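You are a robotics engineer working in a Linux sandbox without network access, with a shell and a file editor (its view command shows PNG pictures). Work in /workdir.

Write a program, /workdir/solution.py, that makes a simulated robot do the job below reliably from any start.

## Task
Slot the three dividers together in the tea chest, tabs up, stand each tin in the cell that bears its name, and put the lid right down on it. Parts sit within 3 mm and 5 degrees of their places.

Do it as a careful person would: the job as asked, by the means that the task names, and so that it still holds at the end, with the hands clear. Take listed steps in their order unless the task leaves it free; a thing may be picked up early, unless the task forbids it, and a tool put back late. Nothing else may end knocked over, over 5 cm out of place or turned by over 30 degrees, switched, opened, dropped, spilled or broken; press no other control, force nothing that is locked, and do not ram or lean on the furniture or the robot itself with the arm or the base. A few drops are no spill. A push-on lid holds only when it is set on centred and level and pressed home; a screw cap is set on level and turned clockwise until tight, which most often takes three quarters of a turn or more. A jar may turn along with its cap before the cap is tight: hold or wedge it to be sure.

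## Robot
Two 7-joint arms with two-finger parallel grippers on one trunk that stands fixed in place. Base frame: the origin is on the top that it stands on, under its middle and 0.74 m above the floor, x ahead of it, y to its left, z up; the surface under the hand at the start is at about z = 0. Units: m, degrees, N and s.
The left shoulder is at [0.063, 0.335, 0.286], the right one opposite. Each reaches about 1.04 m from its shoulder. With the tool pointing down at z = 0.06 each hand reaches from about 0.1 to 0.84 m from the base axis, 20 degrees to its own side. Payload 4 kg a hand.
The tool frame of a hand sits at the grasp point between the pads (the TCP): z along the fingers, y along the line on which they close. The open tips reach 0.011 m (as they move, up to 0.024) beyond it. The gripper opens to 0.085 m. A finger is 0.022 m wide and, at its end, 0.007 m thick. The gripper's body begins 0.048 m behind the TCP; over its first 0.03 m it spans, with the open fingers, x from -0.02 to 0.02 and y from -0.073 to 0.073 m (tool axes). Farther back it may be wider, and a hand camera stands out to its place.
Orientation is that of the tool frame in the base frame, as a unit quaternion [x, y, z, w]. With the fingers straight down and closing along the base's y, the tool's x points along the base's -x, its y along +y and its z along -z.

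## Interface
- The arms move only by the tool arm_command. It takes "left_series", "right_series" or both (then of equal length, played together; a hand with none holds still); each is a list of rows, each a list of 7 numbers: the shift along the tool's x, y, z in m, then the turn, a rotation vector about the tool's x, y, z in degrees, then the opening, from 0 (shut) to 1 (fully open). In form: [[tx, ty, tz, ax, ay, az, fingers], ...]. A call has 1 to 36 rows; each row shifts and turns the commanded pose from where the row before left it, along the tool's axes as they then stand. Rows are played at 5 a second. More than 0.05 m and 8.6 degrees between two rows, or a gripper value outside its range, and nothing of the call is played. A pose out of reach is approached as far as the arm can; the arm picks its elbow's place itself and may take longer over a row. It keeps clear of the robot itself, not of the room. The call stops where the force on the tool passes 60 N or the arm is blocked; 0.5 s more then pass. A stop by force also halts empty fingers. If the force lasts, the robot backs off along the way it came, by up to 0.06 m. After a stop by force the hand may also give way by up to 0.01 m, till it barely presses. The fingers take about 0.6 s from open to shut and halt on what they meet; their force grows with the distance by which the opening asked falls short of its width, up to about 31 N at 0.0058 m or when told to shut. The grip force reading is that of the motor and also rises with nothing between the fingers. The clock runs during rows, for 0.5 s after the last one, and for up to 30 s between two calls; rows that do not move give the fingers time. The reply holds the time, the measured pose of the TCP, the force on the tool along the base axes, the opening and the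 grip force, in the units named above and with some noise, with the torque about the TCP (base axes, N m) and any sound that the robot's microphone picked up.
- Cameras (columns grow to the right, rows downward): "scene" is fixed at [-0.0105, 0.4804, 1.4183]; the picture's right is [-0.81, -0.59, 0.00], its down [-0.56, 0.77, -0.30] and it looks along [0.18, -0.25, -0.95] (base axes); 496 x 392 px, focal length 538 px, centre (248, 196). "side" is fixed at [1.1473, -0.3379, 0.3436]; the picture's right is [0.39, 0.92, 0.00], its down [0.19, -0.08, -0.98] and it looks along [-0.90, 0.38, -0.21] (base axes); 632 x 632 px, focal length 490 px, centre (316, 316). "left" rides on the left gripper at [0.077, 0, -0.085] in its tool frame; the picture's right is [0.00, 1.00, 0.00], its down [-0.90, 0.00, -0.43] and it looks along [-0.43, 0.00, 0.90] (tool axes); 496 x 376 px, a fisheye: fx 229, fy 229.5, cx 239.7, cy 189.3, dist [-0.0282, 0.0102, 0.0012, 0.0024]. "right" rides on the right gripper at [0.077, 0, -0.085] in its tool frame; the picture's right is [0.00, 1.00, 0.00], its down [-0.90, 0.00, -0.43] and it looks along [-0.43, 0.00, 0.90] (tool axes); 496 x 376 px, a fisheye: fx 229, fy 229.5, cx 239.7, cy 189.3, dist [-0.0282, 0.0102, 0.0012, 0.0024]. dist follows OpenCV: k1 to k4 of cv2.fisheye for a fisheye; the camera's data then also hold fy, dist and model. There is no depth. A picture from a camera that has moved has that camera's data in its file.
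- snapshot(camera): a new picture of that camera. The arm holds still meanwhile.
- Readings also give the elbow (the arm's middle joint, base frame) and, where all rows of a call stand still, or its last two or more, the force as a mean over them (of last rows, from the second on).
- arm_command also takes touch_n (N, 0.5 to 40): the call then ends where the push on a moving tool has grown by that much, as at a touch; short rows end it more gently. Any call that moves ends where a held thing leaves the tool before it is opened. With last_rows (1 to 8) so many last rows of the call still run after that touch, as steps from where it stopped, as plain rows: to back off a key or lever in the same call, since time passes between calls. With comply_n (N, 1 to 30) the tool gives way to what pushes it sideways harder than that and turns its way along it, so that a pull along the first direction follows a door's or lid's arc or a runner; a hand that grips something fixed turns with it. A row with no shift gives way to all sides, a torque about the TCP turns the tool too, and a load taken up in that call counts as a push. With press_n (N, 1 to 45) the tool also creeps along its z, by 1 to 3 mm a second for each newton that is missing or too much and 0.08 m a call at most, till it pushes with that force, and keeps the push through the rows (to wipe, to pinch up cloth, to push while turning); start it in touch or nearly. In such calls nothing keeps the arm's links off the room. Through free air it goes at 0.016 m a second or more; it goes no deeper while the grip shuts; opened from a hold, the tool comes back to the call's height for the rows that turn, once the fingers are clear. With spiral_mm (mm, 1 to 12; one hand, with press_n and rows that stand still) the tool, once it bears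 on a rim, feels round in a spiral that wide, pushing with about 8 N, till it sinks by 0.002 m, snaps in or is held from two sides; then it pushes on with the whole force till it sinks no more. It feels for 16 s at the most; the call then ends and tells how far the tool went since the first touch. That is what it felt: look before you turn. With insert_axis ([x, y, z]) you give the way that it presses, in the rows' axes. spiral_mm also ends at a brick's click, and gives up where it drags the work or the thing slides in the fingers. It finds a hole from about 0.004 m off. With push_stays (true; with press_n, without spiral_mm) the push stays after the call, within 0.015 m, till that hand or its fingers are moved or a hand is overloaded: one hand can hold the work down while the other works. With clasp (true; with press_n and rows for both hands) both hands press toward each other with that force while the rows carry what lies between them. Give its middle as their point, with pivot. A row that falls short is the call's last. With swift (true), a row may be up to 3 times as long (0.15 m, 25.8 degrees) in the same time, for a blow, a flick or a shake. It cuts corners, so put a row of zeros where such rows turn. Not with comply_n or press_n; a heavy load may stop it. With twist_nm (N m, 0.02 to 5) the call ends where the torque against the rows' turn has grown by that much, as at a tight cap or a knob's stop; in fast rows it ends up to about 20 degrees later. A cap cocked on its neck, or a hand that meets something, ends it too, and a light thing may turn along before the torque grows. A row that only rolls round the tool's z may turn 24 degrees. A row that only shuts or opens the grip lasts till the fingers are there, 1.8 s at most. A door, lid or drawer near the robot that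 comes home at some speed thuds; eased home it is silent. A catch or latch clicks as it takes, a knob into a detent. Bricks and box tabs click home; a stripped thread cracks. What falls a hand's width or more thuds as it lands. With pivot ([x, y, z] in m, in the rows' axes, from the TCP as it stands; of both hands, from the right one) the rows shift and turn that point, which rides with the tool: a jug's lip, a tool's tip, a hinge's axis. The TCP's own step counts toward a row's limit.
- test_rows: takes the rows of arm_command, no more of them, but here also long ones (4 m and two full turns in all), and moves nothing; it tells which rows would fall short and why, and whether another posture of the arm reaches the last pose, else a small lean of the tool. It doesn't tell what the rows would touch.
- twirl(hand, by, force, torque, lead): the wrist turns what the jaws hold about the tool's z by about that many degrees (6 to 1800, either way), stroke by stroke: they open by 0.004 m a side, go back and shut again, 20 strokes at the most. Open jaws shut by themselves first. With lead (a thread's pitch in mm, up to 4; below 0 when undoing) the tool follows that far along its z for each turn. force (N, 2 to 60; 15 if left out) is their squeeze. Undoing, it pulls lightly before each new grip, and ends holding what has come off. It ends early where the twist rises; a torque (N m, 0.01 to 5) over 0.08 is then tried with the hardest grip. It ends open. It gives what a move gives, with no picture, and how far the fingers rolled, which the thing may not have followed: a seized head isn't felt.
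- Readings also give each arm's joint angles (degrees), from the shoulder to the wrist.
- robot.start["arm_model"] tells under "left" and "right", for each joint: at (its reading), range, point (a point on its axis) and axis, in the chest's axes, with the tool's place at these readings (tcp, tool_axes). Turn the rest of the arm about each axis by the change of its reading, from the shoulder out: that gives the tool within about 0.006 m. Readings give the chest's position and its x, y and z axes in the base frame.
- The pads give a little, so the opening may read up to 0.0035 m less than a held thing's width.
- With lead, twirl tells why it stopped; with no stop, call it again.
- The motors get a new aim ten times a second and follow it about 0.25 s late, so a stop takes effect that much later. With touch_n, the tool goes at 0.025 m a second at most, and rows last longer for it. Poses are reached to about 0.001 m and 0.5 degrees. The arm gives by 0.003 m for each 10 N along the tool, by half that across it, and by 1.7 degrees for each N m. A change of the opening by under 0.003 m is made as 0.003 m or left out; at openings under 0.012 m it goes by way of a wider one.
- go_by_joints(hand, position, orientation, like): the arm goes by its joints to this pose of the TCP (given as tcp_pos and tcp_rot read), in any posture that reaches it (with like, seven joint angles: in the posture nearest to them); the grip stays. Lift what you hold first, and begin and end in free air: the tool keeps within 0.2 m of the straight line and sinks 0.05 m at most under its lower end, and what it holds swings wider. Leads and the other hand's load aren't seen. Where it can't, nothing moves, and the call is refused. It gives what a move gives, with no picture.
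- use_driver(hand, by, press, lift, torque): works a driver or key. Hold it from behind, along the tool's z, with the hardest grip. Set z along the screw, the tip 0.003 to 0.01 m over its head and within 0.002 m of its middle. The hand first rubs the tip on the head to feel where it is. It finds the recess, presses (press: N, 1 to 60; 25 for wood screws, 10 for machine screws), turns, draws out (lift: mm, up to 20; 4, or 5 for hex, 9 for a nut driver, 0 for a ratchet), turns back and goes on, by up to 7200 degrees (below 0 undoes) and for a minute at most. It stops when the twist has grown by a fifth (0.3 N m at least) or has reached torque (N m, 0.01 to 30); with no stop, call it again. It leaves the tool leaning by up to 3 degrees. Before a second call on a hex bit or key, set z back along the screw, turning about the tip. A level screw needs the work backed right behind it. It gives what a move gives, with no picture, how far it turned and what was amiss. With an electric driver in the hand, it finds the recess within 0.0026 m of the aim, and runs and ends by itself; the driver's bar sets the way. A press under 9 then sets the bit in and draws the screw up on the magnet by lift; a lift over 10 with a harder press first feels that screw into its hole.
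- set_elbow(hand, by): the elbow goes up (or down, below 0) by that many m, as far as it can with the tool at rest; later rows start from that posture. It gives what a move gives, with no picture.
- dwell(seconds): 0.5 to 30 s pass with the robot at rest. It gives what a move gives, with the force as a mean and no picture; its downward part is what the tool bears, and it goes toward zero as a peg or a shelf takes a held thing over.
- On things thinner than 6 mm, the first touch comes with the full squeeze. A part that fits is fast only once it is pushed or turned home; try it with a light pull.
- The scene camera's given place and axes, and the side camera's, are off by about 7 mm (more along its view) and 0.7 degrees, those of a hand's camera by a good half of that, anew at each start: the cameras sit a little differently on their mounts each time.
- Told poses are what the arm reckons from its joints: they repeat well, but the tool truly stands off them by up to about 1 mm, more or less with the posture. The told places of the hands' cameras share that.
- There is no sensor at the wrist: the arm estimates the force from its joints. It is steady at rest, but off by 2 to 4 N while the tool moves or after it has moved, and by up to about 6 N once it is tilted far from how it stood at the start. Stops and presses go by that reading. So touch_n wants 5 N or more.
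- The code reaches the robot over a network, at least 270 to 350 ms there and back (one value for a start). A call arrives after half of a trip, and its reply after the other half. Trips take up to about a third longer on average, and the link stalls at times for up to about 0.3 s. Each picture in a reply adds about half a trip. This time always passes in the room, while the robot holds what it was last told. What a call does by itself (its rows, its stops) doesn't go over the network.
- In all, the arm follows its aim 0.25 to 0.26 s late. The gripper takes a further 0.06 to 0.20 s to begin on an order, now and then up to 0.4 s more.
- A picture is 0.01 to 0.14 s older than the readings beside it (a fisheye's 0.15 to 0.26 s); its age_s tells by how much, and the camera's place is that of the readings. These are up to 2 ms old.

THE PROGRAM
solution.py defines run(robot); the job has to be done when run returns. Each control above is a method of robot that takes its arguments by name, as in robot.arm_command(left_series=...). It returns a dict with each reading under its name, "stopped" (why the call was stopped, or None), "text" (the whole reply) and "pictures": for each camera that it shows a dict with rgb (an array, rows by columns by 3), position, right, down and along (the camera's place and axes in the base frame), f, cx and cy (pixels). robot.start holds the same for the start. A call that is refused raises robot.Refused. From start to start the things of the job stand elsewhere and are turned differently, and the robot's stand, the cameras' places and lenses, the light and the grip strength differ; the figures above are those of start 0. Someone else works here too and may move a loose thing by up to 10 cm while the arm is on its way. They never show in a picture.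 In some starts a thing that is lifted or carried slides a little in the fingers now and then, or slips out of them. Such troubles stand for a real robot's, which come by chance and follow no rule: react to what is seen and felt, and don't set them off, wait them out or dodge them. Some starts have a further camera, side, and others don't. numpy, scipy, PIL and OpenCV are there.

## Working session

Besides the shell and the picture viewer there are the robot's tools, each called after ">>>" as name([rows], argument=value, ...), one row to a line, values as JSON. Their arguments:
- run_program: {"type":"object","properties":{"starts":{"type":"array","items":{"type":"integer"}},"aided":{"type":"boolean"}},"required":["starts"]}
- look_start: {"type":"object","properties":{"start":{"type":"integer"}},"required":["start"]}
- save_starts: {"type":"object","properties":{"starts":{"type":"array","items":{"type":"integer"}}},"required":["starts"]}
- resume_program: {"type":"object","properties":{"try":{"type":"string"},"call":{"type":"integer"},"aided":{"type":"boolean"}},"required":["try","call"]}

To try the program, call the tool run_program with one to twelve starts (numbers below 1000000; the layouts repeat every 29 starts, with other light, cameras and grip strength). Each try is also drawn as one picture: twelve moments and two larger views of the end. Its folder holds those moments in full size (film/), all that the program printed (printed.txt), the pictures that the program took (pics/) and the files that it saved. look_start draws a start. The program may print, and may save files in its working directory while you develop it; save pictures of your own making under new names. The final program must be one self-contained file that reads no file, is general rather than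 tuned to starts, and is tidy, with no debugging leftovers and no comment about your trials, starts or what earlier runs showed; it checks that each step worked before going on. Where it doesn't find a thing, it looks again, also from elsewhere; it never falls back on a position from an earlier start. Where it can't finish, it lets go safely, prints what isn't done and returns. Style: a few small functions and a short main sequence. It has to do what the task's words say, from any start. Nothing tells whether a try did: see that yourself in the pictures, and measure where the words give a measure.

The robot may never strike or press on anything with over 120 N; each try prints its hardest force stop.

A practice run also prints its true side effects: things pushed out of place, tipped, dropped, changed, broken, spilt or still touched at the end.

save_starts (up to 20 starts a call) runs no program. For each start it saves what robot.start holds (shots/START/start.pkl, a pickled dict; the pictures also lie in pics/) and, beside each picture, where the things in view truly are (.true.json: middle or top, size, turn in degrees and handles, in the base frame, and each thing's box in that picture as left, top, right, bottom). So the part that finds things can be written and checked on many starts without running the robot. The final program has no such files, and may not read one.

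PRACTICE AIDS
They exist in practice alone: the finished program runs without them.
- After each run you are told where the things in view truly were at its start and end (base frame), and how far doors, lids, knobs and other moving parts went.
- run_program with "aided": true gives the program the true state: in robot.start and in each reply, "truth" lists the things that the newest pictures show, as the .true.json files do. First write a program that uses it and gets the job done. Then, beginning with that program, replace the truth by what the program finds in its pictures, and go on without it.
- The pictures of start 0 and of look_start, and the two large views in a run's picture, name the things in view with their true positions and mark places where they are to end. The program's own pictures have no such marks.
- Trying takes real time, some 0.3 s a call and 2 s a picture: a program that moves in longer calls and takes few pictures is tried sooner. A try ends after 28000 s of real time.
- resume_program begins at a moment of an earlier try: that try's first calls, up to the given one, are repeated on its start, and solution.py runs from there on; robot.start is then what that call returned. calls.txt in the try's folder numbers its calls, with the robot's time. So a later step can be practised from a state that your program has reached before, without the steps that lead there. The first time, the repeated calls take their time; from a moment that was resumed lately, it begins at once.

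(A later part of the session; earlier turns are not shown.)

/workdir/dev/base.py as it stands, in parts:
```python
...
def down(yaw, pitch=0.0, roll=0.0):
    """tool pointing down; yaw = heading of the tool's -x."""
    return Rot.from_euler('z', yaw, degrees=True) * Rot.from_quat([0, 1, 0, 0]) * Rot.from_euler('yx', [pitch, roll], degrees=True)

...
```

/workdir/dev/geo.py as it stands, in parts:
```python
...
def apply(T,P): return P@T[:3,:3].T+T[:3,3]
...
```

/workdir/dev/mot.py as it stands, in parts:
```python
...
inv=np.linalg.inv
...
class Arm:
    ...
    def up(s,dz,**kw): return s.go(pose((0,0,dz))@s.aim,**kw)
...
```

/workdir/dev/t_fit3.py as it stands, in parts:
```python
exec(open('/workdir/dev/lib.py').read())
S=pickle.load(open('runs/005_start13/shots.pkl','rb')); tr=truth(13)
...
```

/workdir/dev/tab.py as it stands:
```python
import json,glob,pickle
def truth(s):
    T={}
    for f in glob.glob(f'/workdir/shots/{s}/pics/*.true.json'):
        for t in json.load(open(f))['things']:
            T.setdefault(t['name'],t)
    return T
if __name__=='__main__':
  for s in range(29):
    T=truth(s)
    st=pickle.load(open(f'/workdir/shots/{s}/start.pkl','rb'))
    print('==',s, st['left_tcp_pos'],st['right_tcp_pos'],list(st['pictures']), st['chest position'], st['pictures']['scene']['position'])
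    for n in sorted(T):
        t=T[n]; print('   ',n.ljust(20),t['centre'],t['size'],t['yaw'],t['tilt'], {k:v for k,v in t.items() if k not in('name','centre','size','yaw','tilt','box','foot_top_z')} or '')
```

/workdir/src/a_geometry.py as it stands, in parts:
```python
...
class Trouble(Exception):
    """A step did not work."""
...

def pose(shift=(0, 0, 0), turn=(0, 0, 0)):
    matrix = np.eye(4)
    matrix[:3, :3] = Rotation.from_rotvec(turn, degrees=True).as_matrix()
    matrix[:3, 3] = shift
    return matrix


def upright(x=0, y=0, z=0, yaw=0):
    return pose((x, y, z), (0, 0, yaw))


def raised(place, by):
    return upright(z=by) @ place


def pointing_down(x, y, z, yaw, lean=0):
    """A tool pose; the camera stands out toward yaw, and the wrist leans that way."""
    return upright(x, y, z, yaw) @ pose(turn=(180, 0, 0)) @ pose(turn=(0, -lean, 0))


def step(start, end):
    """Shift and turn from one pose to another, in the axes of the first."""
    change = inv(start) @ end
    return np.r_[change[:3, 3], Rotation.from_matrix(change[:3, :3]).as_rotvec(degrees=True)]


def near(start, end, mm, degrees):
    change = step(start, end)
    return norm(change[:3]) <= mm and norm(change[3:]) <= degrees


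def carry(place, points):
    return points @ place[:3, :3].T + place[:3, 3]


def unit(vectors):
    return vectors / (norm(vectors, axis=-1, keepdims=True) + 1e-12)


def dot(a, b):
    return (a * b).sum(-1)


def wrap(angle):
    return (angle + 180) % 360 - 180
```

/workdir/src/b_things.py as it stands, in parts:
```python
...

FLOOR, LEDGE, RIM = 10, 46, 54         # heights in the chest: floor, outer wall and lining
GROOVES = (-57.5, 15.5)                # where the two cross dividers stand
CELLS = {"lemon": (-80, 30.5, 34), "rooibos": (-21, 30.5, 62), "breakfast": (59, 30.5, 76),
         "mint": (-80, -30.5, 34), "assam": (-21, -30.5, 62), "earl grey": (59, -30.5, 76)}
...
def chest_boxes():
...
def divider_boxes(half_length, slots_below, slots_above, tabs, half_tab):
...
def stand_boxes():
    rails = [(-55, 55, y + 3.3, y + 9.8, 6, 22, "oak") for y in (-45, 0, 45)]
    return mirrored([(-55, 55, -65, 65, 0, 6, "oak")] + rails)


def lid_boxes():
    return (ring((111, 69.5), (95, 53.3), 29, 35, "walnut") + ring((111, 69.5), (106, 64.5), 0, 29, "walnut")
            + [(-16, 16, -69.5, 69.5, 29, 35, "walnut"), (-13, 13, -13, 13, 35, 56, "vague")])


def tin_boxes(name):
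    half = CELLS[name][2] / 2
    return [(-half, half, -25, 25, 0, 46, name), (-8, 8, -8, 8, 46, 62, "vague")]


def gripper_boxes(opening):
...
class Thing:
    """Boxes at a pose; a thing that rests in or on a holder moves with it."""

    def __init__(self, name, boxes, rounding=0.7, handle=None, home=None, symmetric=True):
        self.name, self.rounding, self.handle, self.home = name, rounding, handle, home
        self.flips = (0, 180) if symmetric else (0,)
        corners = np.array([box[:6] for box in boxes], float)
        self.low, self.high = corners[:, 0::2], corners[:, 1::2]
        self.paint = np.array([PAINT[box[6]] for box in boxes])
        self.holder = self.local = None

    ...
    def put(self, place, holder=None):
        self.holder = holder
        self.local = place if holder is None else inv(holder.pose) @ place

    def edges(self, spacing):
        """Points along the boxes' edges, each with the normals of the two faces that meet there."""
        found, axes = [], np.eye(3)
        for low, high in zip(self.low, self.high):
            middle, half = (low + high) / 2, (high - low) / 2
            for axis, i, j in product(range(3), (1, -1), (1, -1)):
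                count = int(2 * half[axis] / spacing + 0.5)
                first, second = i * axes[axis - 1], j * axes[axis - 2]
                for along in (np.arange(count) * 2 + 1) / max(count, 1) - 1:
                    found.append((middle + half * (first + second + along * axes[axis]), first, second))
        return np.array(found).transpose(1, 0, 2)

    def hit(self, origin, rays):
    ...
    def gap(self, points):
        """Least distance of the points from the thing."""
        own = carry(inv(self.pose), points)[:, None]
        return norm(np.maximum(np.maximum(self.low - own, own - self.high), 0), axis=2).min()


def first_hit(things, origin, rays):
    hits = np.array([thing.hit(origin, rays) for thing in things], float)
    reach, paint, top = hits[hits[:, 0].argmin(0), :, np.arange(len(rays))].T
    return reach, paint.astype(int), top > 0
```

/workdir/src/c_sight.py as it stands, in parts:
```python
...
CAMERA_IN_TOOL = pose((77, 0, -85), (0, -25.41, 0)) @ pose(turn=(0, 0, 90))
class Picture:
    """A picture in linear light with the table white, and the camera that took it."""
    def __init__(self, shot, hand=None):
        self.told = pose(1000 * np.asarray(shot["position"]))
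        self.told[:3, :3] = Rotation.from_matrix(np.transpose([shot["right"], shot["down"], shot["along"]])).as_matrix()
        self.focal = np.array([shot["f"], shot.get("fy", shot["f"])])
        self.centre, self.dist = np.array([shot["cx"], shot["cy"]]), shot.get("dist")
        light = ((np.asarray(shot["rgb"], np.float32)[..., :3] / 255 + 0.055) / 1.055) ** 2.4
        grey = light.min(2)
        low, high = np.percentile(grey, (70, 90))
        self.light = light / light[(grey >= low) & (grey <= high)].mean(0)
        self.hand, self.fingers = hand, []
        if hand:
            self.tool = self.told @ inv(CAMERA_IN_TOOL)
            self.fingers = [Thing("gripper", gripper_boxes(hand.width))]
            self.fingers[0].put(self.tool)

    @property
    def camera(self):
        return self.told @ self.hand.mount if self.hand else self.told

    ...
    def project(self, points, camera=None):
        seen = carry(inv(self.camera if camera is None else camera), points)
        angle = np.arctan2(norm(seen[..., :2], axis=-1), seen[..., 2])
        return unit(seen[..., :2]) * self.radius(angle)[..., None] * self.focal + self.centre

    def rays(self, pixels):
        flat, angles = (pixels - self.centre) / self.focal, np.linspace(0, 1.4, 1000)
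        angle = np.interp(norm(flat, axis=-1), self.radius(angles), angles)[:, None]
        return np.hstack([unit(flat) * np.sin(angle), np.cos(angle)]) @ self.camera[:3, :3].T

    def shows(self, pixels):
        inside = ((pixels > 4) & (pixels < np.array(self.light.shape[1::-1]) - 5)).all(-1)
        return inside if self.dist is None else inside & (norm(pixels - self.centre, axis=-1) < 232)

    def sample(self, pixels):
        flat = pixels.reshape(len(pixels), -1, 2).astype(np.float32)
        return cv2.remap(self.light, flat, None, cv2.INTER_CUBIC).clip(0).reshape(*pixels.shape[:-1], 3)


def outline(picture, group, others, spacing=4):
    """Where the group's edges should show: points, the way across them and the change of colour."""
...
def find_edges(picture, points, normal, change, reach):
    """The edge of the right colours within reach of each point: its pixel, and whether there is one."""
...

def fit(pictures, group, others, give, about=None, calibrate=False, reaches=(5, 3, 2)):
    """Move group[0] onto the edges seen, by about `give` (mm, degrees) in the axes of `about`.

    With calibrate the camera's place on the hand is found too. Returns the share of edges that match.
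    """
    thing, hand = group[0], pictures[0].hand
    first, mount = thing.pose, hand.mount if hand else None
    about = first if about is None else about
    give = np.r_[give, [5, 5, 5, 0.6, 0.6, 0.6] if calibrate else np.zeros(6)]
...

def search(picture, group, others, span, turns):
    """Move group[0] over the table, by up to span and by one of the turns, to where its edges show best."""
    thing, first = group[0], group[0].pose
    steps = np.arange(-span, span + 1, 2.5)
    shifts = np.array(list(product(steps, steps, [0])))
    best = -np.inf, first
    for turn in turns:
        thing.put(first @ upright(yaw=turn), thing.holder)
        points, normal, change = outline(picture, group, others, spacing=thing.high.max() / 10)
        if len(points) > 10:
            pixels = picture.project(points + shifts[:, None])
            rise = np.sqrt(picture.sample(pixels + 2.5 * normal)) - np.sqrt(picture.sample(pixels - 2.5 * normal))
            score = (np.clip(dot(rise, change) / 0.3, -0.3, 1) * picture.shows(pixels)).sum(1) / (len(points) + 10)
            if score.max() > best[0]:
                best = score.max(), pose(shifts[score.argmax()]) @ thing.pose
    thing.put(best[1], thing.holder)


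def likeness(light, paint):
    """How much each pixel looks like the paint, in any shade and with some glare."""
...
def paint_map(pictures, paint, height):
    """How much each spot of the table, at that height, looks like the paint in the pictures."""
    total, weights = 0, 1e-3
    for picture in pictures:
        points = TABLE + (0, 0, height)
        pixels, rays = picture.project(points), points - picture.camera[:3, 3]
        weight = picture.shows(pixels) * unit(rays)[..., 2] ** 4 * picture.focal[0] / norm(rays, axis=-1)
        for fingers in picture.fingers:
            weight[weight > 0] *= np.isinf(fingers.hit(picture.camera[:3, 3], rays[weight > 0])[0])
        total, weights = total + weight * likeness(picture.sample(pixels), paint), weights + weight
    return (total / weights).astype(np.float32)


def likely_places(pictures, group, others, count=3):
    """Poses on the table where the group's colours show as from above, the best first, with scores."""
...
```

```bash
cd /workdir; python - <<'EOF'
import re
a=open('src/a_geometry.py').read()
a=a.replace('''def pose(shift=(0, 0, 0), turn=(0, 0, 0)):
    matrix = np.eye(4)
    matrix[:3, :3] = Rotation.from_rotvec(turn, degrees=True).as_matrix()
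''','''def pose(shift=(0, 0, 0), turn=(0, 0, 0)):
    matrix = np.eye(4)
    matrix[:3, :3] = Rotation.from_rotvec(np.array(turn, float), degrees=True).as_matrix()
''')
a=a.replace('''def pointing_down(''','''def levelled(place):
    """The pose set flat on the table."""
    return upright(*place[:2, 3], 0, np.degrees(np.arctan2(place[1, 0], place[0, 0])))


def pointing_down(''')
a=a.replace('''pose(turn=(0, -lean, 0))''','''pose(turn=(0, -lean, 0))''')
a=a.replace('''    return points @ place[:3, :3].T + place[:3, 3]
''','''    """The points as placed by a pose, or by each of several poses."""
    if place.ndim == 3:
        return points @ place[:, :3, :3].transpose(0, 2, 1) + place[:, None, :3, 3]
    return points @ place[:3, :3].T + place[:3, 3]
''')
open('src/a_geometry.py','w').write(a)

b=open('src/b_things.py').read()
b=b.replace('''    def __init__(self, name, boxes, rounding=0.7, handle=None, home=None, symmetric=True):
        self.name, self.rounding, self.handle, self.home = name, rounding, handle, home
''','''    def __init__(self, name, boxes, rounding=0.7, symmetric=True):
        self.name, self.rounding, self.known_edges = name, rounding, {}
''')
b=b.replace('''        found, axes = [], np.eye(3)
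        for low, high in zip(self.low, self.high):
            middle, half = (low + high) / 2, (high - low) / 2
            for axis, i, j in product(range(3), (1, -1), (1, -1)):
                count = int(2 * half[axis] / spacing + 0.5)
                first, second = i * axes[axis - 1], j * axes[axis - 2]
                for along in (np.arange(count) * 2 + 1) / max(count, 1) - 1:
                    found.append((middle + half * (first + second + along * axes[axis]), first, second))
        return np.array(found).transpose(1, 0, 2)
''','''        if spacing not in self.known_edges:
            found, axes = [], np.eye(3)
            for (low, high), axis, i, j in product(zip(self.low, self.high), range(3), (1, -1), (1, -1)):
                middle, half = (low + high) / 2, (high - low) / 2
                count = int(2 * half[axis] / spacing + 0.5)
                first, second = i * axes[axis - 1], j * axes[axis - 2]
                for along in (np.arange(count) * 2 + 1) / max(count, 1) - 1:
                    found.append((middle + half * (first + second + along * axes[axis]), first, second))
            self.known_edges[spacing] = np.array(found).transpose(1, 0, 2)
        return self.known_edges[spacing]
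''')
b=b.replace('''def first_hit(''','''class Part(Thing):
    """A thing that goes into the chest or onto it.

    home: its pose there. stages: the heights above home at which it is looked at on the way down.
    play: how far off it may be (mm). width: what the fingers close on. grips: tool poses on it.
    """

    def __init__(self, name, boxes, home, stages, play, width, grips, **looks):
        super().__init__(name, boxes, **looks)
        self.home, self.stages, self.play, self.width, self.grips = home, stages, play, width, np.array(grips)


def grips_at(spots, height, yaws, leans):
    """Tool poses with the fingers around a spot and their lowest corner at that height."""
    return [pointing_down(x, 0, height + 11 * abs(np.sin(np.radians(lean))) + 7 * np.cos(np.radians(lean)), yaw, lean)
            @ pose((0, 0, 7 - TIP)) for x, yaw, lean in product(spots, yaws, leans)]


def make_parts():
    """The parts in the order in which they go in: slots that open upward have to be there first."""
    def divider(name, boxes, home, spots, **looks):
        return Part(name + " divider", boxes, home, (47, 31), 0.3, 5, grips_at(spots, 30, (0, 180), (0, 12, -12)), **looks)

    def knob(height):
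        return grips_at([0], height + 2, range(0, 360, 15), (0, 10, -10, 20, -20, 30, -30, 38, -38))

    return [divider("twin tab", divider_boxes(62, [], [0], [-30, 30], 15), upright(GROOVES[0], 0, FLOOR, 90), (-28, 28)),
            divider("long", divider_boxes(103.5, GROOVES[:1], GROOVES[1:], [-21], 20), upright(z=FLOOR), [-17], symmetric=False),
            divider("middle tab", divider_boxes(62, [0], [], [0], 20), upright(GROOVES[1], 0, FLOOR, 90), (-21, 21)),
            *(Part(name + " tin", tin_boxes(name), upright(x, y, FLOOR), (64,), 0.9, 16, knob(46), rounding=2.5)
              for name, (x, y, _) in CELLS.items()),
            Part("lid", lid_boxes(), upright(z=LEDGE), (14,), 0.5, 26, knob(35))]


def first_hit(''')
b=b.replace('''FLOOR, LEDGE, RIM = ''','''TIP = 24                               # how far the fingers reach beyond the TCP
FLOOR, LEDGE, RIM = ''')
open('src/b_things.py','w').write(b)

c=open('src/c_sight.py').read()
c=c.replace('''            self.fingers = [Thing("gripper", gripper_boxes(hand.width))]
            self.fingers[0].put(self.tool)
''','''            self.fingers = [gripper(hand.width, self.tool), gripper(hand.other.width, hand.other.pose)]
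''')
c=c.replace('''def search(picture, group, others, span, turns):
    """Move group[0] over the table, by up to span and by one of the turns, to where its edges show best."""
    thing, first = group[0], group[0].pose
    steps = np.arange(-span, span + 1, 2.5)
    shifts = np.array(list(product(steps, steps, [0])))
    best = -np.inf, first
    for turn in turns:
        thing.put(first @ upright(yaw=turn), thing.holder)
''','''def search(picture, group, others, span, turns, about=None):
    """Move group[0] to where its edges show best: by up to span and one of the turns, in the plane of `about`."""
    thing, first = group[0], group[0].pose
    about = first if about is None else about
    steps = np.arange(-span, span + 1, 2.5)
    shifts = np.array(list(product(steps, steps))) @ about[:3, :2].T
    best = -np.inf, first
    for turn in turns:
        thing.put(about @ upright(yaw=turn) @ inv(about) @ first, thing.holder)
''')
open('src/c_sight.py','w').write(c)
b=open('src/b_things.py').read()
b=b.replace('''def first_hit(''','''def gripper(opening, tool):
    fingers = Thing("gripper", gripper_boxes(opening))
    fingers.put(tool)
    return fingers


def first_hit(''')
open('src/b_things.py','w').write(b)
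EOF
cat > src/d_arms.py <<'EOF'
# ---------------------------------------------------------------- the arms

UPPER_ARM, FOREARM, WRIST = 420.8, 314.3, 309.5    # the wrist lies that far behind the TCP
CLEAR = 100                                        # above everything that stands on the table
# Balls (x, y, z, radius) that cover the hand and its camera, and rods (end, end, radius) that cover the trunk.
BALLS = np.array([(0, 0, -5, 30), (0, 42, -55, 28), (0, -42, -55, 28), (80, 0, -93, 30), (0, 0, -95, 44),
                  *((0, 0, z, 48) for z in (-150, -205, -260, -310))], float)
TRUNK = [((0, 0, 0), (0, 0, 10), 60), ((-110, 0, 105), (45, 0, 105), 36), ((0, 0, 130), (-100, 0, 580), 30)]


def gap_to_rods(points, radii, rods):
    """For each set of balls, its least distance from the rods."""
    starts, ends, thick = (np.array(column, float) for column in zip(*rods))
    offsets, spans = points[..., None, :] - starts, ends - starts
    along = np.clip(dot(offsets, spans) / (dot(spans, spans) + 1e-9), 0, 1)
    return ((norm(offsets - along[..., None] * spans, axis=-1) - thick).min(-1) - radii).min(-1)


def eased(rows):
    """Shares of a way that needs so many rows at full pace, with a gentle start and end."""
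    count = int(rows) + 3
    pace = np.minimum(np.minimum(np.arange(count) + 0.5, np.arange(count)[::-1] + 0.5) / 2, 1)
    return np.cumsum(pace) / pace.sum()


def line(start, goal, pace=30):
    change = step(start, goal)
    return [start @ pose(share * change[:3], share * change[3:])
            for share in eased(max(norm(change[:3]) / pace, norm(change[3:]) / min(pace / 2, 7)))]


class Hand:
    def __init__(self, robot, side):
        self.robot, self.side, self.reading = robot, side, robot.start
        foot = np.multiply(robot.start["arm_model"][side]["point"][0], (1, 1, 0))
        self.shoulder = 1000 * (foot + robot.start["chest position"])
        self.sign = np.sign(self.shoulder[1])
        self.rest = pointing_down(400, 500 * self.sign, 270, 25 * self.sign)
        self.pose, self.opening, self.mount = self.told(), 85, np.eye(4)
        self.other = self.load = None

    def read(self, name):
        return np.array(self.reading[f"{self.side}_{name}"])

    @property
    def width(self):
        return 1000 * self.read("width")

    def told(self):
        return pose(1000 * self.read("tcp_pos"), Rotation.from_quat(self.read("tcp_rot")).as_rotvec(degrees=True))

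    def posture(self, tools):
        """Elbow, wrist and joint angles for each tool pose, with the elbow on top."""
        def corner(a, b, opposite):
            return np.arccos(np.clip((a * a + b * b - opposite ** 2) / (2 * a * b), -1, 1))

        wrist = tools[:, :3, 3] - WRIST * tools[:, :3, 2]
        (x, y, z), far = (wrist - self.shoulder).T, norm(wrist - self.shoulder, axis=1)
        heading, tilt = np.arctan2(y, x), np.arccos(z / far) - corner(UPPER_ARM, far, FOREARM)
        bend = np.pi - corner(UPPER_ARM, FOREARM, far)
        elbow = self.shoulder + Rotation.from_euler("ZY", np.c_[heading, tilt]).apply([0, 0, UPPER_ARM])
        forearm = Rotation.from_euler("ZY", np.c_[heading, tilt + bend])
        twist, nod, roll = (forearm.inv() * Rotation.from_matrix(tools[:, :3, :3])).as_euler("ZYZ").T
        angles = np.c_[-self.sign * heading, tilt, 0 * tilt, bend, self.sign * twist, nod, self.sign * (roll - np.pi)]
        return elbow, wrist, wrap(np.degrees(angles))

    def rods(self):
        """Rods that cover this arm as it stands; the first is its pillar."""
        elbow, balls = 1000 * self.read("elbow"), carry(self.pose, BALLS[:, :3])
        return [(self.shoulder * (1, 1, 0), self.shoulder, 48), (self.shoulder, elbow, 55), (elbow, balls[-1], 50),
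                *zip(balls, balls, BALLS[:, 3])]

    def room(self, tools, load=None):
        """How much room each tool pose leaves the joints, the arm and a load (points): 0 is none, 1 is plenty."""
        elbow, wrist, angles = self.posture(tools)
        far, balls = norm(wrist - self.shoulder, axis=1), carry(tools, BALLS[:, :3])
        links = np.stack([self.shoulder + share * (elbow - self.shoulder) for share in (0.5, 0.75, 1)]
                         + [elbow + share * (wrist - elbow) for share in (0.33, 0.66)], 1)
        beside = TRUNK + self.other.rods()
        around = beside + self.rods()[:1]
        rooms = [(far - 243) / 25, (734 - far) / 40, (115 - abs(angles[:, 4])) / 30, (angles[:, 5] - 8) / 10,
                 (115 - angles[:, 5]) / 10, (172 - abs(angles[:, 6])) / 40, (wrist[:, 0] + 100) / 50,
                 (gap_to_rods(balls, BALLS[:, 3], around) - 5) / 35, (gap_to_rods(links, 50, beside) - 10) / 60,
                 (gap_to_rods(balls, BALLS[:, 3], self.other.rods()[1:]) - 20) / 50,
                 ((balls[:, 3:, 2] - BALLS[3:, 3]).min(1) - 50) / (CLEAR - 50)]
        if load is not None:
            rooms.append(gap_to_rods(carry(tools, load), 0, around) / 20)
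        return np.min(rooms, axis=0).clip(max=1)

    def polar(self, tool):
        """A tool pose as the wrist's range and heading, the TCP's height, and the hand's yaw from there and tilt."""
        x, y, _ = tool[:3, 3] - WRIST * tool[:3, 2] - self.shoulder
        heading, yaw = np.degrees(np.arctan2([y, tool[0, 1]], [x, -tool[1, 1]]))
        return np.r_[np.hypot(x, y), heading, tool[2, 3], wrap(yaw - heading), step(pointing_down(0, 0, 0, yaw), tool)[3:]]

    def arc(self, start, goal, bulge, shares):
        """Tool poses on a swing about the shoulder, on which the wrist never winds up."""
        tools, first, last = [], self.polar(start), self.polar(goal)
        for share in shares:
            far, heading, height, yaw, *tilt = first + share * (last - first)
            tool = pointing_down(0, 0, height, heading + yaw) @ pose(turn=tilt)
            outward = upright(yaw=heading)[:2, 0] * (far + bulge * np.sin(np.pi * share))
            tool[:2, 3] = self.shoulder[:2] + outward + WRIST * tool[:2, 2]
            tools.append(tool)
        return np.array(tools)

    def way(self, start, goal, load=None):
        """The room on the best way over everything from start to goal, and its (start, goal, bulge)."""
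        points = np.array([(0, 0, TIP + 6)]) if load is None else load
        ends = [raised(end, max(0, CLEAR - carry(end, points)[:, 2].min())) for end in (start, goal)]
        best = -np.inf, None
        for bulge in (0, 60, -60, 130, 200):
            rooms = self.room(self.arc(*ends, bulge, np.linspace(0, 1, 17)), load)
            room = rooms[1:-1].min()
            if room > best[0]:
                best = room, (*ends, bulge)
            if room >= rooms[[0, -1]].min():
                break
        return best

    def follow(self, tools, **options):
        """Play rows through the poses. Returns whether the last one was reached."""
        for first in range(0, len(tools), 36):
            batch, before = [self.pose, *tools[first:first + 36]], self.told()
            rows = [[*map(float, step(a, b) / (1000, 1000, 1000, 1, 1, 1)), self.opening / 85]
                    for a, b in zip(batch, batch[1:])]
            self.reading = self.robot.arm_command(**{self.side + "_series": rows}, **options)
            reached = self.pose @ inv(before) @ self.told()
            if self.reading["stopped"] or not near(reached, batch[-1], 6, 2.5):
                self.pose = reached
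                return False
            self.pose = batch[-1]
        return True

    def move(self, goal, pace=30, **options):
        return self.follow(line(self.pose, goal, pace) + [goal], **options)

    def lift(self, by):
        return self.move(raised(self.pose, by), pace=12)

    def set_opening(self, opening):
        self.opening = opening
        self.follow([self.pose] * 2)

    def jump(self, goal):
        self.reading = self.robot.go_by_joints(
            hand=self.side, position=(goal[:3, 3] / 1000).tolist(), like=self.posture(goal[None])[2][0].tolist(),
            orientation=Rotation.from_matrix(goal[:3, :3]).as_quat().tolist())
        self.pose = self.told()

    def load_points(self):
        return None if self.load is None else carry(self.load.local, self.load.edges(25)[0])

    def travel(self, goal):
        """Go up, over everything and down to the goal."""
        room, (start, end, bulge) = self.way(self.pose, goal, self.load_points())
        trial = self.arc(start, end, bulge, np.linspace(0, 1, 21))
        steps = np.array([step(a, b) for a, b in zip(trial, trial[1:])])
        rows = 20 * max(norm(steps[:, :3], axis=1).max() / 40, norm(steps[:, 3:], axis=1).max() / 7.5)
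        tools = [] if near(self.pose, start, 0.1, 1) else line(self.pose, start, 15)
        tools += list(self.arc(start, end, bulge, eased(rows)))
        tools += [] if near(end, goal, 0.1, 1) else line(end, goal, 15)
        if room < -0.2 or not self.follow(tools + [goal]):
            raise Trouble(f"the {self.side} hand did not get through")

    def park(self):
        if self.opening < 85 or not near(self.pose, self.rest, 8, 3):
            self.lift(max(0, CLEAR + TIP - self.pose[2, 3]))
            self.opening = 85
            try:
                self.travel(self.rest)
            except Trouble:
                self.lift(max(0, 200 - self.pose[2, 3]))
                self.jump(self.rest)

    def look(self):
        picture = Picture(self.robot.snapshot(camera=self.side)["pictures"][self.side], self)
        self.pose = picture.tool
        return picture


def best_option(options, hopes, merit):
    """The option of the greatest merit; hopes are upper bounds of the merits, which have to be above 0."""
    best, most = None, 0
    for i in np.argsort(-np.asarray(hopes), kind="stable"):
        if hopes[i] <= most + 0.01:
            break
        value = min(hopes[i], merit(*options[i]))
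        if value > most:
            best, most = options[i], value
    if best is None:
        raise Trouble("there is no room for the hands")
    return best


def finger_room(tool, opening, things):
    points = gripper(opening, tool).edges(5)[0]
    points = carry(tool, points[points[:, 2] > -15])
    return min([1.0] + [(thing.gap(points) - 0.5) / 4 for thing in things
                        if norm(thing.pose[:2, 3] - tool[:2, 3]) < 80 + norm(thing.high.max(0)[:2])])


def choose_grip(hands, part, goals, others):
    """The hand, the grip and the goal with the most room for taking the part there; upright hands are preferred."""
    options, hopes = [], []
    ease = 1 - np.degrees(np.arccos(-(part.pose @ part.grips)[:, 2, 2].clip(-1, 1))) / 100
    for hand, goal in product(hands, goals):
        rooms = [hand.room(raised(place @ part.grips, up)) for place in (part.pose, goal) for up in (0, CLEAR)]
        options += [(hand, grip, goal, share) for grip, share in zip(part.grips, ease)]
        hopes += list(np.min(rooms, axis=0) * ease)

    def merit(hand, grip, goal, share):
        start, end, load = part.pose @ grip, goal @ grip, carry(inv(grip), part.edges(25)[0])
        return share * min(finger_room(start, part.width + 16, others), finger_room(end, part.width + 8, others),
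                           hand.way(hand.pose, start)[0], hand.way(start, end, load)[0])

    return best_option(options, hopes, merit)[:3]


def choose_view(hand, target, bearings, distance, slope):
    """A tool pose from which the hand sees the target; bearings maps the sides to look from to their worth."""
    options, worths = [], []
    for (bearing, worth), turn, lean in product(bearings.items(), range(0, 360, 20), (0, 15, 30)):
        eye = carry(upright(*target, bearing) @ pose(turn=(0, -slope, 0)), np.array([distance, 0, 0]))
        tool = upright(yaw=bearing) @ pose(turn=(0, lean, 0)) @ pointing_down(0, 0, 0, turn)
        tool[:3, 3] = eye - carry(tool, CAMERA_IN_TOOL[:3, 3])
        sight = unit(carry(inv(tool @ CAMERA_IN_TOOL), np.array(target)))
        if -0.5 < sight[1] < -0.05 and sight[2] > 0.8:
            options.append((tool, worth * sight[2]))
            worths.append(worth * sight[2])
    hopes = hand.room(np.array([tool for tool, _ in options])) * worths
    return best_option(options, hopes, lambda tool, worth: worth * hand.way(hand.pose, tool)[0])[0]


EOF
cat > dev/lib.py <<'EOF'
import sys,pickle,time,glob
sys.path.insert(0,'/workdir/dev')
for f in sorted(glob.glob('/workdir/src/[a-y]_*.py')): exec(compile(open(f).read(),f,'exec'))
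from tab import truth
np.set_printoptions(precision=2,suppress=True,linewidth=170)
class Far: width=85; pose=upright(0,0,5000)
class FakeHand:
    def __init__(s,width=85): s.width=width; s.mount=np.eye(4); s.pose=None; s.other=Far
class FakeRobot:
    def __init__(s,n): s.start=pickle.load(open(f'/workdir/shots/{n}/start.pkl','rb'))
def make():
    T=dict(chest=Thing('tea chest',chest_boxes(),symmetric=False),stand=Thing('divider stand',stand_boxes(),symmetric=False))
    T.update(zip(['twin','long','middle',*CELLS,'lid'],make_parts())); T['lid'].name='tea chest lid'
    for n,y in(('long',-45),('twin',0),('middle',45)): T[n].holder=T['stand']; T[n].local=upright(0,y,6)
    return T
def true_pose(t):
    return upright(t['centre'][0]*1e3,t['centre'][1]*1e3,t['foot_top_z'][0]*1e3,t['yaw']+(90 if 'stand' in t['name'] else 0))
def show(pic,group,others=(),sc=2):
    im=(np.clip(pic.light*.55,0,1)**(1/2.2)*255).astype(np.uint8)[...,::-1]; im=cv2.resize(im,None,fx=sc,fy=sc,interpolation=cv2.INTER_CUBIC)
    D=lambda P,c:[cv2.circle(im,tuple(np.round((p+.5)*sc-.5).astype(int).tolist()),1,c,-1) for p in P if abs(p).max()<1e4]
    if group:
        P,n,c=outline(pic,list(group),list(others))
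        if len(P):
            q,ok=find_edges(pic,P,n,c,2); px=pic.project(P); good=ok&(norm(q-px,axis=1)<.8)
            D(px[good],(0,255,0)); D(px[~good],(0,0,255))
    return im
EOF
cat > dev/t_plan.py <<'EOF'
exec(open('/workdir/dev/lib.py').read())
print(pointing_down(0,0,0,0,30)[:3])
def fake(h,T):
    h.pose=T; h.reading=dict(h.reading); h.reading[h.side+'_elbow']=h.posture(T[None])[0][0]/1e3
for s in map(int,sys.argv[1:]):
    t0=time.time(); rb=FakeRobot(s); tr=truth(s); T=make()
    H=Hand(rb,'left'),Hand(rb,'right'); H[0].other,H[1].other=H[1],H[0]
    for n in ['chest','lid','stand',*CELLS]: T[n].put(true_pose(tr[T[n].name]))
    out=[]
    for n in ['twin','long','middle',*CELLS,'lid']:
        for h in H: fake(h,h.rest)
        p=T[n]; oth=[t for t in T.values() if t is not p]
        try: h,g,goal=choose_grip(H,p,[T['chest'].pose@p.home@upright(yaw=f) for f in p.flips],oth)
        except Trouble: out.append('**'+n); continue
        a,b=p.pose@g,goal@g; load=carry(inv(g),p.edges(25)[0])
        r=min(h.room(np.array([a,b,raised(a,100),raised(b,100)])).min(),h.way(h.pose,a)[0],h.way(a,b,load)[0]); f=min(finger_room(a,p.width+16,oth),finger_room(b,p.width+8,oth))
        txt='%s %s%+d %.1f/%.1f'%(n[:3],h.side[0].upper(),round(-h.polar(a)[5]),r,f)
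        if n in('twin','long','middle'):
            fake(h,raised(b,47)); yaw=np.degrees(np.arctan2(goal[1,1],goal[0,1]))
            B={yaw+f+d:np.cos(np.radians(d)) for f in(0,180) for d in range(-48,49,12)}
            try:
                v=choose_view(h.other,goal[:3,3]+(0,0,55),B,280,45); e=carry(inv(goal),(v@CAMERA_IN_TOOL)[:3,3])
                txt+=' v%d %.1f'%(np.degrees(np.arctan(abs(e[0]/e[1]))),min(h.other.room(v[None])[0],h.other.way(h.other.pose,v)[0]))
            except Trouble: txt+=' **view'
        out.append(txt); p.put(goal,T['chest'])
    print(s,' | '.join(out),'%.0fs'%(time.time()-t0),flush=True)
EOF
python dev/t_plan.py 0 1 2 3
```

```text
[[ 0.87  0.   -0.5   0.  ]
 [-0.   -1.   -0.    0.  ]
 [-0.5   0.   -0.87  0.  ]]
0 twi L+0 1.0/1.0 v24 1.0 | lon L+0 1.0/1.0 v11 1.0 | mid L+0 1.0/1.0 v11 1.0 | lem L+0 1.0/1.0 | roo R+20 1.0/1.0 | bre L+0 1.0/1.0 | min L+38 0.4/0.4 | ass L+0 1.0/1.0 | ear R+0 1.0/1.0 | lid R+0 0.9/1.0 2s
1 twi R+0 1.0/1.0 v0 1.0 | lon R+0 1.0/1.0 v11 1.0 | mid L+12 1.0/1.0 v11 1.0 | lem L+0 1.0/1.0 | roo R+0 1.0/1.0 | bre R+0 1.0/1.0 | min R+0 1.0/1.0 | ass L+0 1.0/1.0 | ear L+0 1.0/1.0 | lid L+0 1.0/1.0 2s
2 twi L+0 1.0/1.0 v0 1.0 | lon L+0 1.0/1.0 v11 1.0 | mid L+0 1.0/1.0 v0 1.0 | lem L+0 1.0/1.0 | roo R+0 1.0/1.0 | bre L+10 1.0/1.0 | min L+20 1.0/1.0 | ass L+0 1.0/1.0 | ear R+10 0.9/1.0 | lid R+0 1.0/1.0 1s
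3 twi L+0 1.0/1.0 v11 1.0 | lon L+0 1.0/1.0 v0 1.0 | mid L+0 1.0/1.0 v0 1.0 | lem L+10 0.9/0.9 | roo R+0 1.0/1.0 | bre R+10 1.0/1.0 | min R+0 1.0/1.0 | ass L+0 1.0/1.0 | ear R+0 1.0/1.0 | lid L+10 1.0/1.0 2s
```

```bash
cd /workdir; python dev/t_plan.py $(seq 4 28) | sed 's# 1.0/1.0##g; s# 1.0##g'
```

```text
[[ 0.87  0.   -0.5   0.  ]
 [-0.   -1.   -0.    0.  ]
 [-0.5   0.   -0.87  0.  ]]
4 twi L+0 v12 | lon L+0 v0 | mid L+0 v0 | lem L+0 | roo L+0 | bre L+0 | min R+0 | ass L+0 | ear R+0 | lid R+0 0.9/1.0 2s
5 twi L+0 v12 | lon L+0 v11 | mid L+0 v12 | lem L+0 | roo L+0 | bre L+0 | min L+0 | ass L+0 | ear L+0 | lid R+0 2s
6 twi L+0 v12 | lon L+0 v0 | mid L+0 0.9/1.0 v12 | lem L+0 | roo L+10 | bre L+0 | min L+0 | ass L+0 | ear R+20 | lid R+0 2s
7 twi L+0 v0 | lon L+0 v12 | mid L+0 v0 | lem L+0 | roo L+10 | bre L+0 | min L+20/0.8 | ass L+0 | ear R+20 | lid R+0 2s
8 twi L+0 v0 | lon L+0 v36 | mid R+0 v11 0.9 | lem L+0 | roo R-10 | bre L+0 | min L+30 0.7/0.7 | ass L+0 | ear R+0 | lid R+0 3s
9 twi L+0 v0 | lon L+0 v0 | mid L+0 v0 | lem L+0 | roo R+0 | bre R+20 | min R+0 | ass R+10 | ear R+0 | lid R-10 2s
10 twi R+12 v0 | lon L+0 v23 | mid R+12 v12 | lem L+0 | roo R+20 | bre L+0 | min L+30 0.7/1.0 | ass L+0 | ear L+0 0.9/1.0 | lid R+0 2s
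11 twi L+0 v24 | lon L+0 v11 | mid L+0 v11 | lem L+0 | roo R+20 0.9/1.0 | bre L+0 | min L+0 | ass L+0 | ear L+0 | lid R+10 2s
12 twi L+0 v0 | lon L+0 v11 | mid L+0 v0 | lem R+0 | roo R+20 0.9/1.0 | bre L+0 | min R-30 0.7/1.0 | ass L+0 | ear R+0 | lid R+0 0.9/1.0 2s
13 twi L+0 v0 | lon L+0 v0 | mid R+0 v12 | lem L+0 | roo R+0 | bre L+0 | min R+10 | ass L+0 | ear L+0 | lid R+0 2s
14 twi L+0 v0 | lon L+0 v12 | mid R+0 v11 | lem L+0 | roo R+20 | bre L+0 | min L+30 0.6/0.7 | ass L+0 | ear R+0 | lid R+0 2s
15 twi L+0 v0 | lon L+0 v23 | mid L+0 v0 | lem L+0 | roo R+20 | bre L+0 | min L+0 | ass L+0 | ear R+10 | lid R+10 2s
16 twi L+0 v0 | lon L+0 v0 | mid L+0 v11 | lem R+0 | roo L+0 | bre R+0 | min R+0 | ass L+10 | ear L+0 | lid L+0 1s
17 twi L+0 v0 | lon L+0 v11 | mid L+0 0.6/1.0 v0 | lem L+0 | roo R+10 | bre L+0 | min R-20 | ass L+0 | ear R+0 | lid R+0 2s
18 twi L+0 v0 | lon L+0 v12 | mid L+0 v0 | lem L+0 | roo R+0 | bre R+10 | min R+0 | ass R+0 | ear R+0 | lid L+0 2s
19 twi L+0 v0 | lon L+0 v0 | mid L+0 v0 0.9 | lem L+0 | roo L+20 | bre L+0 | min L+0 | ass L+0 | ear R+10 | lid R+0 1s
20 twi L+0 v23 | lon L+0 v11 | mid L+0 v11 | lem L+0 | roo R+10 | bre L+0 | min L+0 | ass L+0 | ear R+0 | lid R+0 2s
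21 twi L+0 v0 | lon R+0 v11 0.8 | mid L+0 0.9/1.0 v11 | lem L+0 | roo R+0 | bre L+20 0.8/1.0 | min R+20 | ass L+0 | ear L+0 | lid L+0 2s
22 twi L+0 v0 | lon L+0 v12 | mid L+0 v0 | lem L+0 | roo R+10 | bre L+0 | min L+10/0.9 | ass L+0 | ear R+0 0.9/1.0 | lid R+0 3s
23 twi L+0 v0 | lon R+0 v0 | mid L+0 v0 | lem L+10 | roo R+0 | bre R+20 | min R+0 | ass L+0 | ear R+0 | lid L+0 3s
24 twi L+0 v11 | lon L+0 v11 | mid L+0 v11 | lem R+0 | roo R+20 | bre L+0 | min L+30 0.7/1.0 | ass L+0 | ear R+0 | lid R+0 2s
25 twi L+0 v0 | lon L+0 v0 | mid L+0 v12 | lem L+0 | roo L+20 | bre L+0 | min L+0 | ass R+0 | ear R+0 | lid R+0 2s
26 twi L+0 v0 | lon L+0 v12 | mid L+0 v0 | lem L+0 | roo L+0 | bre L+20 | min R+0 | ass L+0 | ear L+0 | lid L+0 2s
27 twi L+0 v0 | lon L+0 v0 | mid L+0 v0 | lem L+0 | roo R+0 | bre R+30 0.7/1.0 | min R+0 | ass L+0 0.9/1.0 | ear L+0 | lid L+0 2s
28 twi R+0 v0 | lon R+0 v0 | mid L+12 v0 | lem L+0 | roo R+0 | bre R+10 | min R+0 | ass L+0 | ear L+0 | lid L+10 2s
```

```bash
cd /workdir; cat > src/e_bench.py <<'EOF'
# ---------------------------------------------------------------- knowing where things are

SEEN = 0.5      # the share of a thing's edges that has to match


class Bench:
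    """The robot's hands, and the things as last seen."""

    def __init__(self, robot):
        self.robot, self.hands = robot, (Hand(robot, "left"), Hand(robot, "right"))
        self.hands[0].other, self.hands[1].other = self.hands[::-1]
        self.chest = Thing("chest", chest_boxes(), symmetric=False)
        self.stand = Thing("stand", stand_boxes(), symmetric=False)
        self.parts = make_parts()
        for divider, slot in zip(self.parts, (0, -45, 45)):
            divider.holder, divider.local = self.stand, upright(0, slot, 6)

    def others(self, *things):
        return [thing for thing in (self.chest, self.stand, *self.parts) if thing not in things and thing.pose is not None]

    def split(self, thing):
        """The thing with all that it holds, and the other things."""
        group = [thing] + [part for part in self.parts if part.holder is thing]
        return group, self.others(*group)

    def park(self):
        for hand in sorted(self.hands, key=lambda hand: hand.load is not None):
            hand.park()

    def survey(self):
        """Pictures of the whole table."""
        pictures = []
        for hand in self.hands:
            if hand.load is None:
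                hand.travel(pointing_down(430, 130 * hand.sign, 270, -20 * hand.sign))
                pictures.append(hand.look())
                hand.park()
                pictures.append(hand.look())
        return pictures + [Picture(self.robot.snapshot(camera="scene")["pictures"]["scene"])]

    def measure(self, thing, picture, span=15, turns=(-6, -3, 0, 3, 6)):
        """Fit a thing that stands on the table to a picture. Returns the share of its edges that match."""
        thing.put(levelled(thing.pose))
        search(picture, *self.split(thing), span, turns)
        return fit([picture], *self.split(thing), (3, 3, 0.5, 0.15, 0.15, 3))

    def find(self, thing, pictures):
        """Search the whole table for a thing: its colours propose places and its edges decide."""
        group, others = self.split(thing)
        best = 0, None
        for place, score in likely_places(pictures, group, others, 4):
            picture = max(pictures, key=lambda picture: picture.clearness(place[None, :3, 3])[0])
            for flip in (0, 180)[:3 - len(thing.flips)]:
                thing.put(place @ upright(yaw=flip))
                share = self.measure(thing, picture, 20, range(-90, 90, 10) if "tin" in thing.name else range(-8, 9, 4))
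                best = max(best, (share * np.sqrt(max(score, 0)), thing.pose), key=lambda entry: entry[0])
        thing.put(best[1] if best[0] > 0.1 else None)
        if thing.pose is None:
            raise Trouble(f"the {thing.name} was not found")

    def calibrate(self, hand):
        """Find how the hand's camera really sits, from several views of the chest."""
        x, y = self.chest.pose[:2, 3]
        heading, pictures = np.degrees(np.arctan2(y - hand.shoulder[1], x - hand.shoulder[0])), []
        for turn, ahead, height in (-80, 0, 130), (0, -30, 160), (80, 50, 130), (80, -30, 130):
            hand.travel(pointing_down(x + ahead, y, height, heading + turn * hand.sign))
            pictures.append(hand.look())
        self.measure(self.chest, pictures[1], 25)
        self.chest.put(levelled(self.chest.pose))
        share = fit(pictures, *self.split(self.chest), (10, 10, 0, 0, 0, 3), calibrate=True, reaches=(14, 9, 5, 3, 2))
        hand.park()
        if share < 0.75:
            raise Trouble(f"the {hand.side} camera's views of the chest disagree")

    def measure_load(self, hand, pictures):
        """Fit the held part, which may have slid between the pads, to the pictures; the last one shows it best."""
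        part = hand.load
        pads = hand.pose @ pose((0, 0, TIP - 8), (90, 0, 0))
        search(pictures[-1], [part], self.others(part), 10, range(-12, 13, 3), pads)
        return fit(pictures, [part], self.others(part), (3, 3, 0.4, 0.5, 0.5, 3), pads)


EOF
cat > src/f_job.py <<'EOF'
# ---------------------------------------------------------------- the job

def goals_of(part, holder, home):
    return [holder.pose @ home @ upright(yaw=flip) for flip in part.flips]


def pick_up(bench, part):
    """Measure the part from close by, grip it and lift it. Returns the hand and the part's pose in the chest."""
    base = part.holder or part
    hand, grip, goal = choose_grip(bench.hands, part, goals_of(part, bench.chest, part.home), bench.others(part))
    home, planned = inv(bench.chest.pose) @ goal, part.pose
    hand.opening = part.width + 16
    hand.travel(raised(part.pose @ grip, 55))
    picture = hand.look()
    if bench.measure(base, picture) < SEEN or not near(planned, part.pose, 20, 15):
        raise Trouble(f"the {base.name} is not where it was")
    if base is not part:
        fit([picture], [part], bench.others(part), (3, 0.5, 0, 0, 0, 0.5))
    hand.move(raised(part.pose @ grip, 35))
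    if not hand.move(part.pose @ grip, pace=4, touch_n=8):
        raise Trouble(f"something is in the way of the {part.name}")
    hand.set_opening(0)
    if abs(hand.width - part.width) > 3.5:
        raise Trouble(f"the grip missed the {part.name}")
    hand.load = part
    part.put(hand.pose @ inv(grip), hand)
    if not hand.lift(45):
        raise Trouble(f"the {part.name} did not come up")
    return hand, home


def watch(hand, goal):
    """Bring the other hand's camera to where it sees a divider's face above the goal."""
    across = np.degrees(np.arctan2(goal[1, 1], goal[0, 1]))
    bearings = {across + side + off: np.cos(np.radians(off)) for side in (0, 180) for off in range(-48, 49, 12)}
    hand.other.travel(choose_view(hand.other, goal[:3, 3] + (0, 0, 55), bearings, 280, 45))


def offset_from(bench, hand, home, watched):
    """Look at the held part and the chest. Returns the part's shift and turn from its home."""
    pictures = [hand.look()]
    if bench.measure(bench.chest, pictures[0]) < SEEN:
        raise Trouble("the chest is not where it was")
    if watched:
        pictures.append(hand.other.look())
        chest = bench.chest.pose
        if bench.measure(bench.chest, pictures[1]) < SEEN:
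            raise Trouble("the other hand does not see the chest")
        pictures[1].told = chest @ inv(bench.chest.pose) @ pictures[1].told
        bench.chest.put(chest)
    if bench.measure_load(hand, pictures) < 0.35:
        raise Trouble(f"the {hand.load.name} is not seen in the hand")
    return step(bench.chest.pose @ home, hand.load.pose)


def set_in(bench, hand, home):
    """Line the held part up over its home and lower it stage by stage, looking each time."""
    part, watched = hand.load, "tin" not in hand.load.name

    def over(height):
        return raised(bench.chest.pose @ home, height) @ inv(part.local)

    hand.travel(over(part.stages[0] + 25))
    if watched:
        watch(hand, bench.chest.pose @ home)
    for _ in range(14):
        off = offset_from(bench, hand, home, watched)
        askew = np.radians(norm(off[3:5])) * part.high.max()
        lined_up = max(abs(off[:2]).max(), np.radians(abs(off[5])) * part.high.max() / 2, askew / 3) < part.play
        inside = off[2] < part.stages[0] - 3
        if off[2] < 1.5 and askew < 2:
            return
        if off[2] > part.stages[0] + 5 or not (lined_up or inside):
            hand.move(over(max(off[2], part.stages[0])), pace=5)
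            hand.move(over(part.stages[0]), pace=4, touch_n=6)
        elif inside and askew > 2:
            hand.lift(part.stages[0] + 3 - off[2])
        else:
            height = max([stage for stage in part.stages if stage < off[2] - 6] + [3])
            if hand.move(over(height), pace=3, touch_n=6) and height == 3:
                hand.move(over(-1.5), pace=1, touch_n=6)
    raise Trouble(f"the {part.name} does not go in")


def let_go(bench, hand, holder):
    part, hand.load = hand.load, None
    part.put(part.pose, holder)
    hand.set_opening(part.width + 9)
    hand.lift(55)


def is_home(bench, part):
    off = [step(goal, part.pose) for goal in goals_of(part, bench.chest, part.home)]
    return part.holder is bench.chest and any(norm(o[:3]) < 3 and norm(o[3:]) < 4 for o in off)


def install(bench, part):
    hand, home = pick_up(bench, part)
    set_in(bench, hand, home)
    let_go(bench, hand, bench.chest)
    picture = hand.look()
    bench.measure(bench.chest, picture)
    fit([picture], [part], bench.others(part), (0.7, 0.7, 0.3, 0.2, 0.2, 0.5))
    if not is_home(bench, part):
        raise Trouble(f"the {part.name} is not in its place")
    bench.park()


def run(robot):
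    bench = Bench(robot)
    for hand in bench.hands:
        hand.jump(hand.rest)
    pictures = bench.survey()
    bench.find(bench.chest, pictures)
    for hand in bench.hands:
        bench.calibrate(hand)
    for thing in (bench.parts[-1], bench.stand, *bench.parts[3:-1]):
        bench.find(thing, pictures)
    for part in bench.parts:
        install(bench, part)
EOF
python - <<'EOF'
c=open('/workdir/src/c_sight.py').read()
c=c.replace('''    def sample(self, pixels):''','''    def clearness(self, points):
        """How well the points show: large, from above and not behind a gripper."""
        eye = self.camera[:3, 3]
        worth = self.shows(self.project(points)) * unit(points - eye)[..., 2] ** 4 * self.focal[0] / norm(points - eye, axis=-1)
        for fingers in self.fingers:
            worth[worth > 0] *= np.isinf(fingers.hit(eye, points[worth > 0] - eye)[0])
        return worth

    def sample(self, pixels):''')
c=c.replace('''        pixels, rays = picture.project(points), points - picture.camera[:3, 3]
        weight = picture.shows(pixels) * unit(rays)[..., 2] ** 4 * picture.focal[0] / norm(rays, axis=-1)
        for fingers in picture.fingers:
            weight[weight > 0] *= np.isinf(fingers.hit(picture.camera[:3, 3], rays[weight > 0])[0])
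        total, weights = total + weight * likeness(picture.sample(pixels), paint), weights + weight
''','''        weight = picture.clearness(points)
        total, weights = total + weight * likeness(picture.sample(picture.project(points)), paint), weights + weight
''')
open('/workdir/src/c_sight.py','w').write(c)
d=open('/workdir/src/d_arms.py').read()
d=d.replace('''        if self.opening < 85 or not near(self.pose, self.rest, 8, 3):
            self.lift(max(0, CLEAR + TIP - self.pose[2, 3]))
            self.opening = 85
''','''        if not near(self.pose, self.rest, 8, 3):
            self.opening = 0 if self.load else 85
''')
open('/workdir/src/d_arms.py','w').write(d)
EOF
cat > src/z_debug.py <<'EOF'


# ================================================================ DEBUG (practice builds only)
import pickle, time, traceback
np.set_printoptions(precision=2, suppress=True, linewidth=200)
DBG = dict(n=0, bench=None, log=[], truth={}, t=0)
def _v(T): return None if T is None else step(np.eye(4), T)
def _state():
    b = DBG['bench']
    hold = lambda h: None if h is None else getattr(h, 'name', None) or h.side
    return dict(things={t.name: (hold(t.holder), None if t.local is None else t.local.copy()) for t in (b.chest, b.stand, *b.parts)},
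                hands={h.side: (h.pose.copy(), h.mount.copy(), float(h.width), h.load and h.load.name, dict((k, v) for k, v in h.reading.items() if k not in ('pictures', 'truth', 'arm_model'))) for h in b.hands})
class _Robot:
    def __init__(s, robot): s.r = robot; s.start = robot.start; s.Refused = robot.Refused
    def __getattr__(s, name):
        def call(**kw):
            DBG['n'] += 1
            r = getattr(s.r, name)(**kw)
            DBG['t'] = r.get('t', DBG['t'])
            for t in r.get('truth') or []: DBG['truth'][t['name']] = t
            if name == 'snapshot':
                p = dict(r['pictures'][kw['camera']]); p['rgb'] = cv2.imencode('.png', np.asarray(p['rgb']))[1]
                with open('log.pkl', 'ab') as f: pickle.dump(dict(n=DBG['n'], cam=kw['camera'], shot=p, truth=r.get('truth'), **_state()), f)
                print(f"#{DBG['n']} snap {kw['camera']}")
            else:
                k = kw.get('hand') or ('left' if 'left_series' in kw else 'right')
                ex = [l for l in r['text'].split('\n') if not l.startswith(('t:', 'left_', 'right_', 'chest', k + ' joints allow'))]
                print(f"#{DBG['n']} t{r['t']:.0f} {k[0].upper()} {name[:3]} {len(kw.get(k + '_series', []))}", np.round(1e3 * np.array(r[k + '_tcp_pos']), 1), 'F', r[k + '_contact_force'],
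                      'w%.1f' % (1e3 * r[k + '_width']), 'q', np.round(r[k + '_joint angles']).astype(int), {a: b for a, b in kw.items() if a.endswith('_n')} or '', ('!! ' + ' '.join(ex)[:230]) if ex else '')
            return r
        return call
def _wrap(owner, name, after):
    f = owner[name] if isinstance(owner, dict) else getattr(owner, name)
    def g(*a, **k):
        t0 = time.process_time()
        try: r = f(*a, **k)
        except Trouble as e:
            if not getattr(e, 'told', 0): print('   TROUBLE in', name, e); e.told = 1
            raise
        m = after(r, *a, **k)
        if m: print('   ', name, *m, '(%.1fs)' % (time.process_time() - t0))
        return r
    if isinstance(owner, dict): owner[name] = g
    else: setattr(owner, name, g)
def _tr(thing):
    t = DBG['truth'].get({'chest': 'tea chest', 'stand': 'divider stand', 'lid': 'tea chest lid'}.get(thing.name, thing.name))
    return '' if t is None else 'true %s z%s yaw %s tilt %s' % (np.round(1e3 * np.array(t['centre'][:2])), round(1e3 * t['foot_top_z'][0]), t['yaw'], t['tilt'])
_init = Bench.__init__
def _init2(s, robot): _init(s, robot); DBG['bench'] = s
Bench.__init__ = _init2
_wrap(Bench, 'measure', lambda r, b, t, p, span=15, *a, **k: span != 20 and (t.name, '%.2f' % r, _v(t.pose), _tr(t)))
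_wrap(Bench, 'find', lambda r, b, t, *a, **k: (t.name, r, _v(t.pose), _tr(t)))
_wrap(Bench, 'calibrate', lambda r, b, h: (h.side, _v(h.mount), _v(b.chest.pose), _tr(b.chest)))
_wrap(Bench, 'measure_load', lambda r, b, h, *a, **k: (h.load.name, '%.2f' % r, 'in hand', _v(inv(DBG['grip']) @ inv(h.load.local)), _tr(h.load)))
def _grip(r, hands, part, *a):
    DBG['grip'] = r[1]; return part.name, r[0].side, r[0].polar(part.pose @ r[1]), '->', r[0].polar(r[2] @ r[1])
_wrap(globals(), 'choose_grip', _grip)
_wrap(globals(), 'offset_from', lambda r, *a, **k: (r,))
_wrap(globals(), 'is_home', lambda r, b, p: (p.name, r, p.holder is b.chest and _v(inv(p.home) @ p.local)))
for _n in 'pick_up', 'set_in', 'install': _wrap(globals(), _n, lambda r, *a, **k: ('done',))
_run = run
def run(robot):
    try: _run(_Robot(robot))
    except Exception: traceback.print_exc(file=__import__('sys').stdout)
EOF
cat > dev/build.sh <<'EOF'
#!/bin/sh
cd /workdir
if [ "$1" = final ]; then cat src/[a-y]_*.py > solution.py; else cat src/[a-z]_*.py > solution.py; fi
python -c "import ast;ast.parse(open('solution.py').read())" && wc -l solution.py
EOF
chmod +x dev/build.sh; dev/build.sh
```

```text
975 solution.py
```

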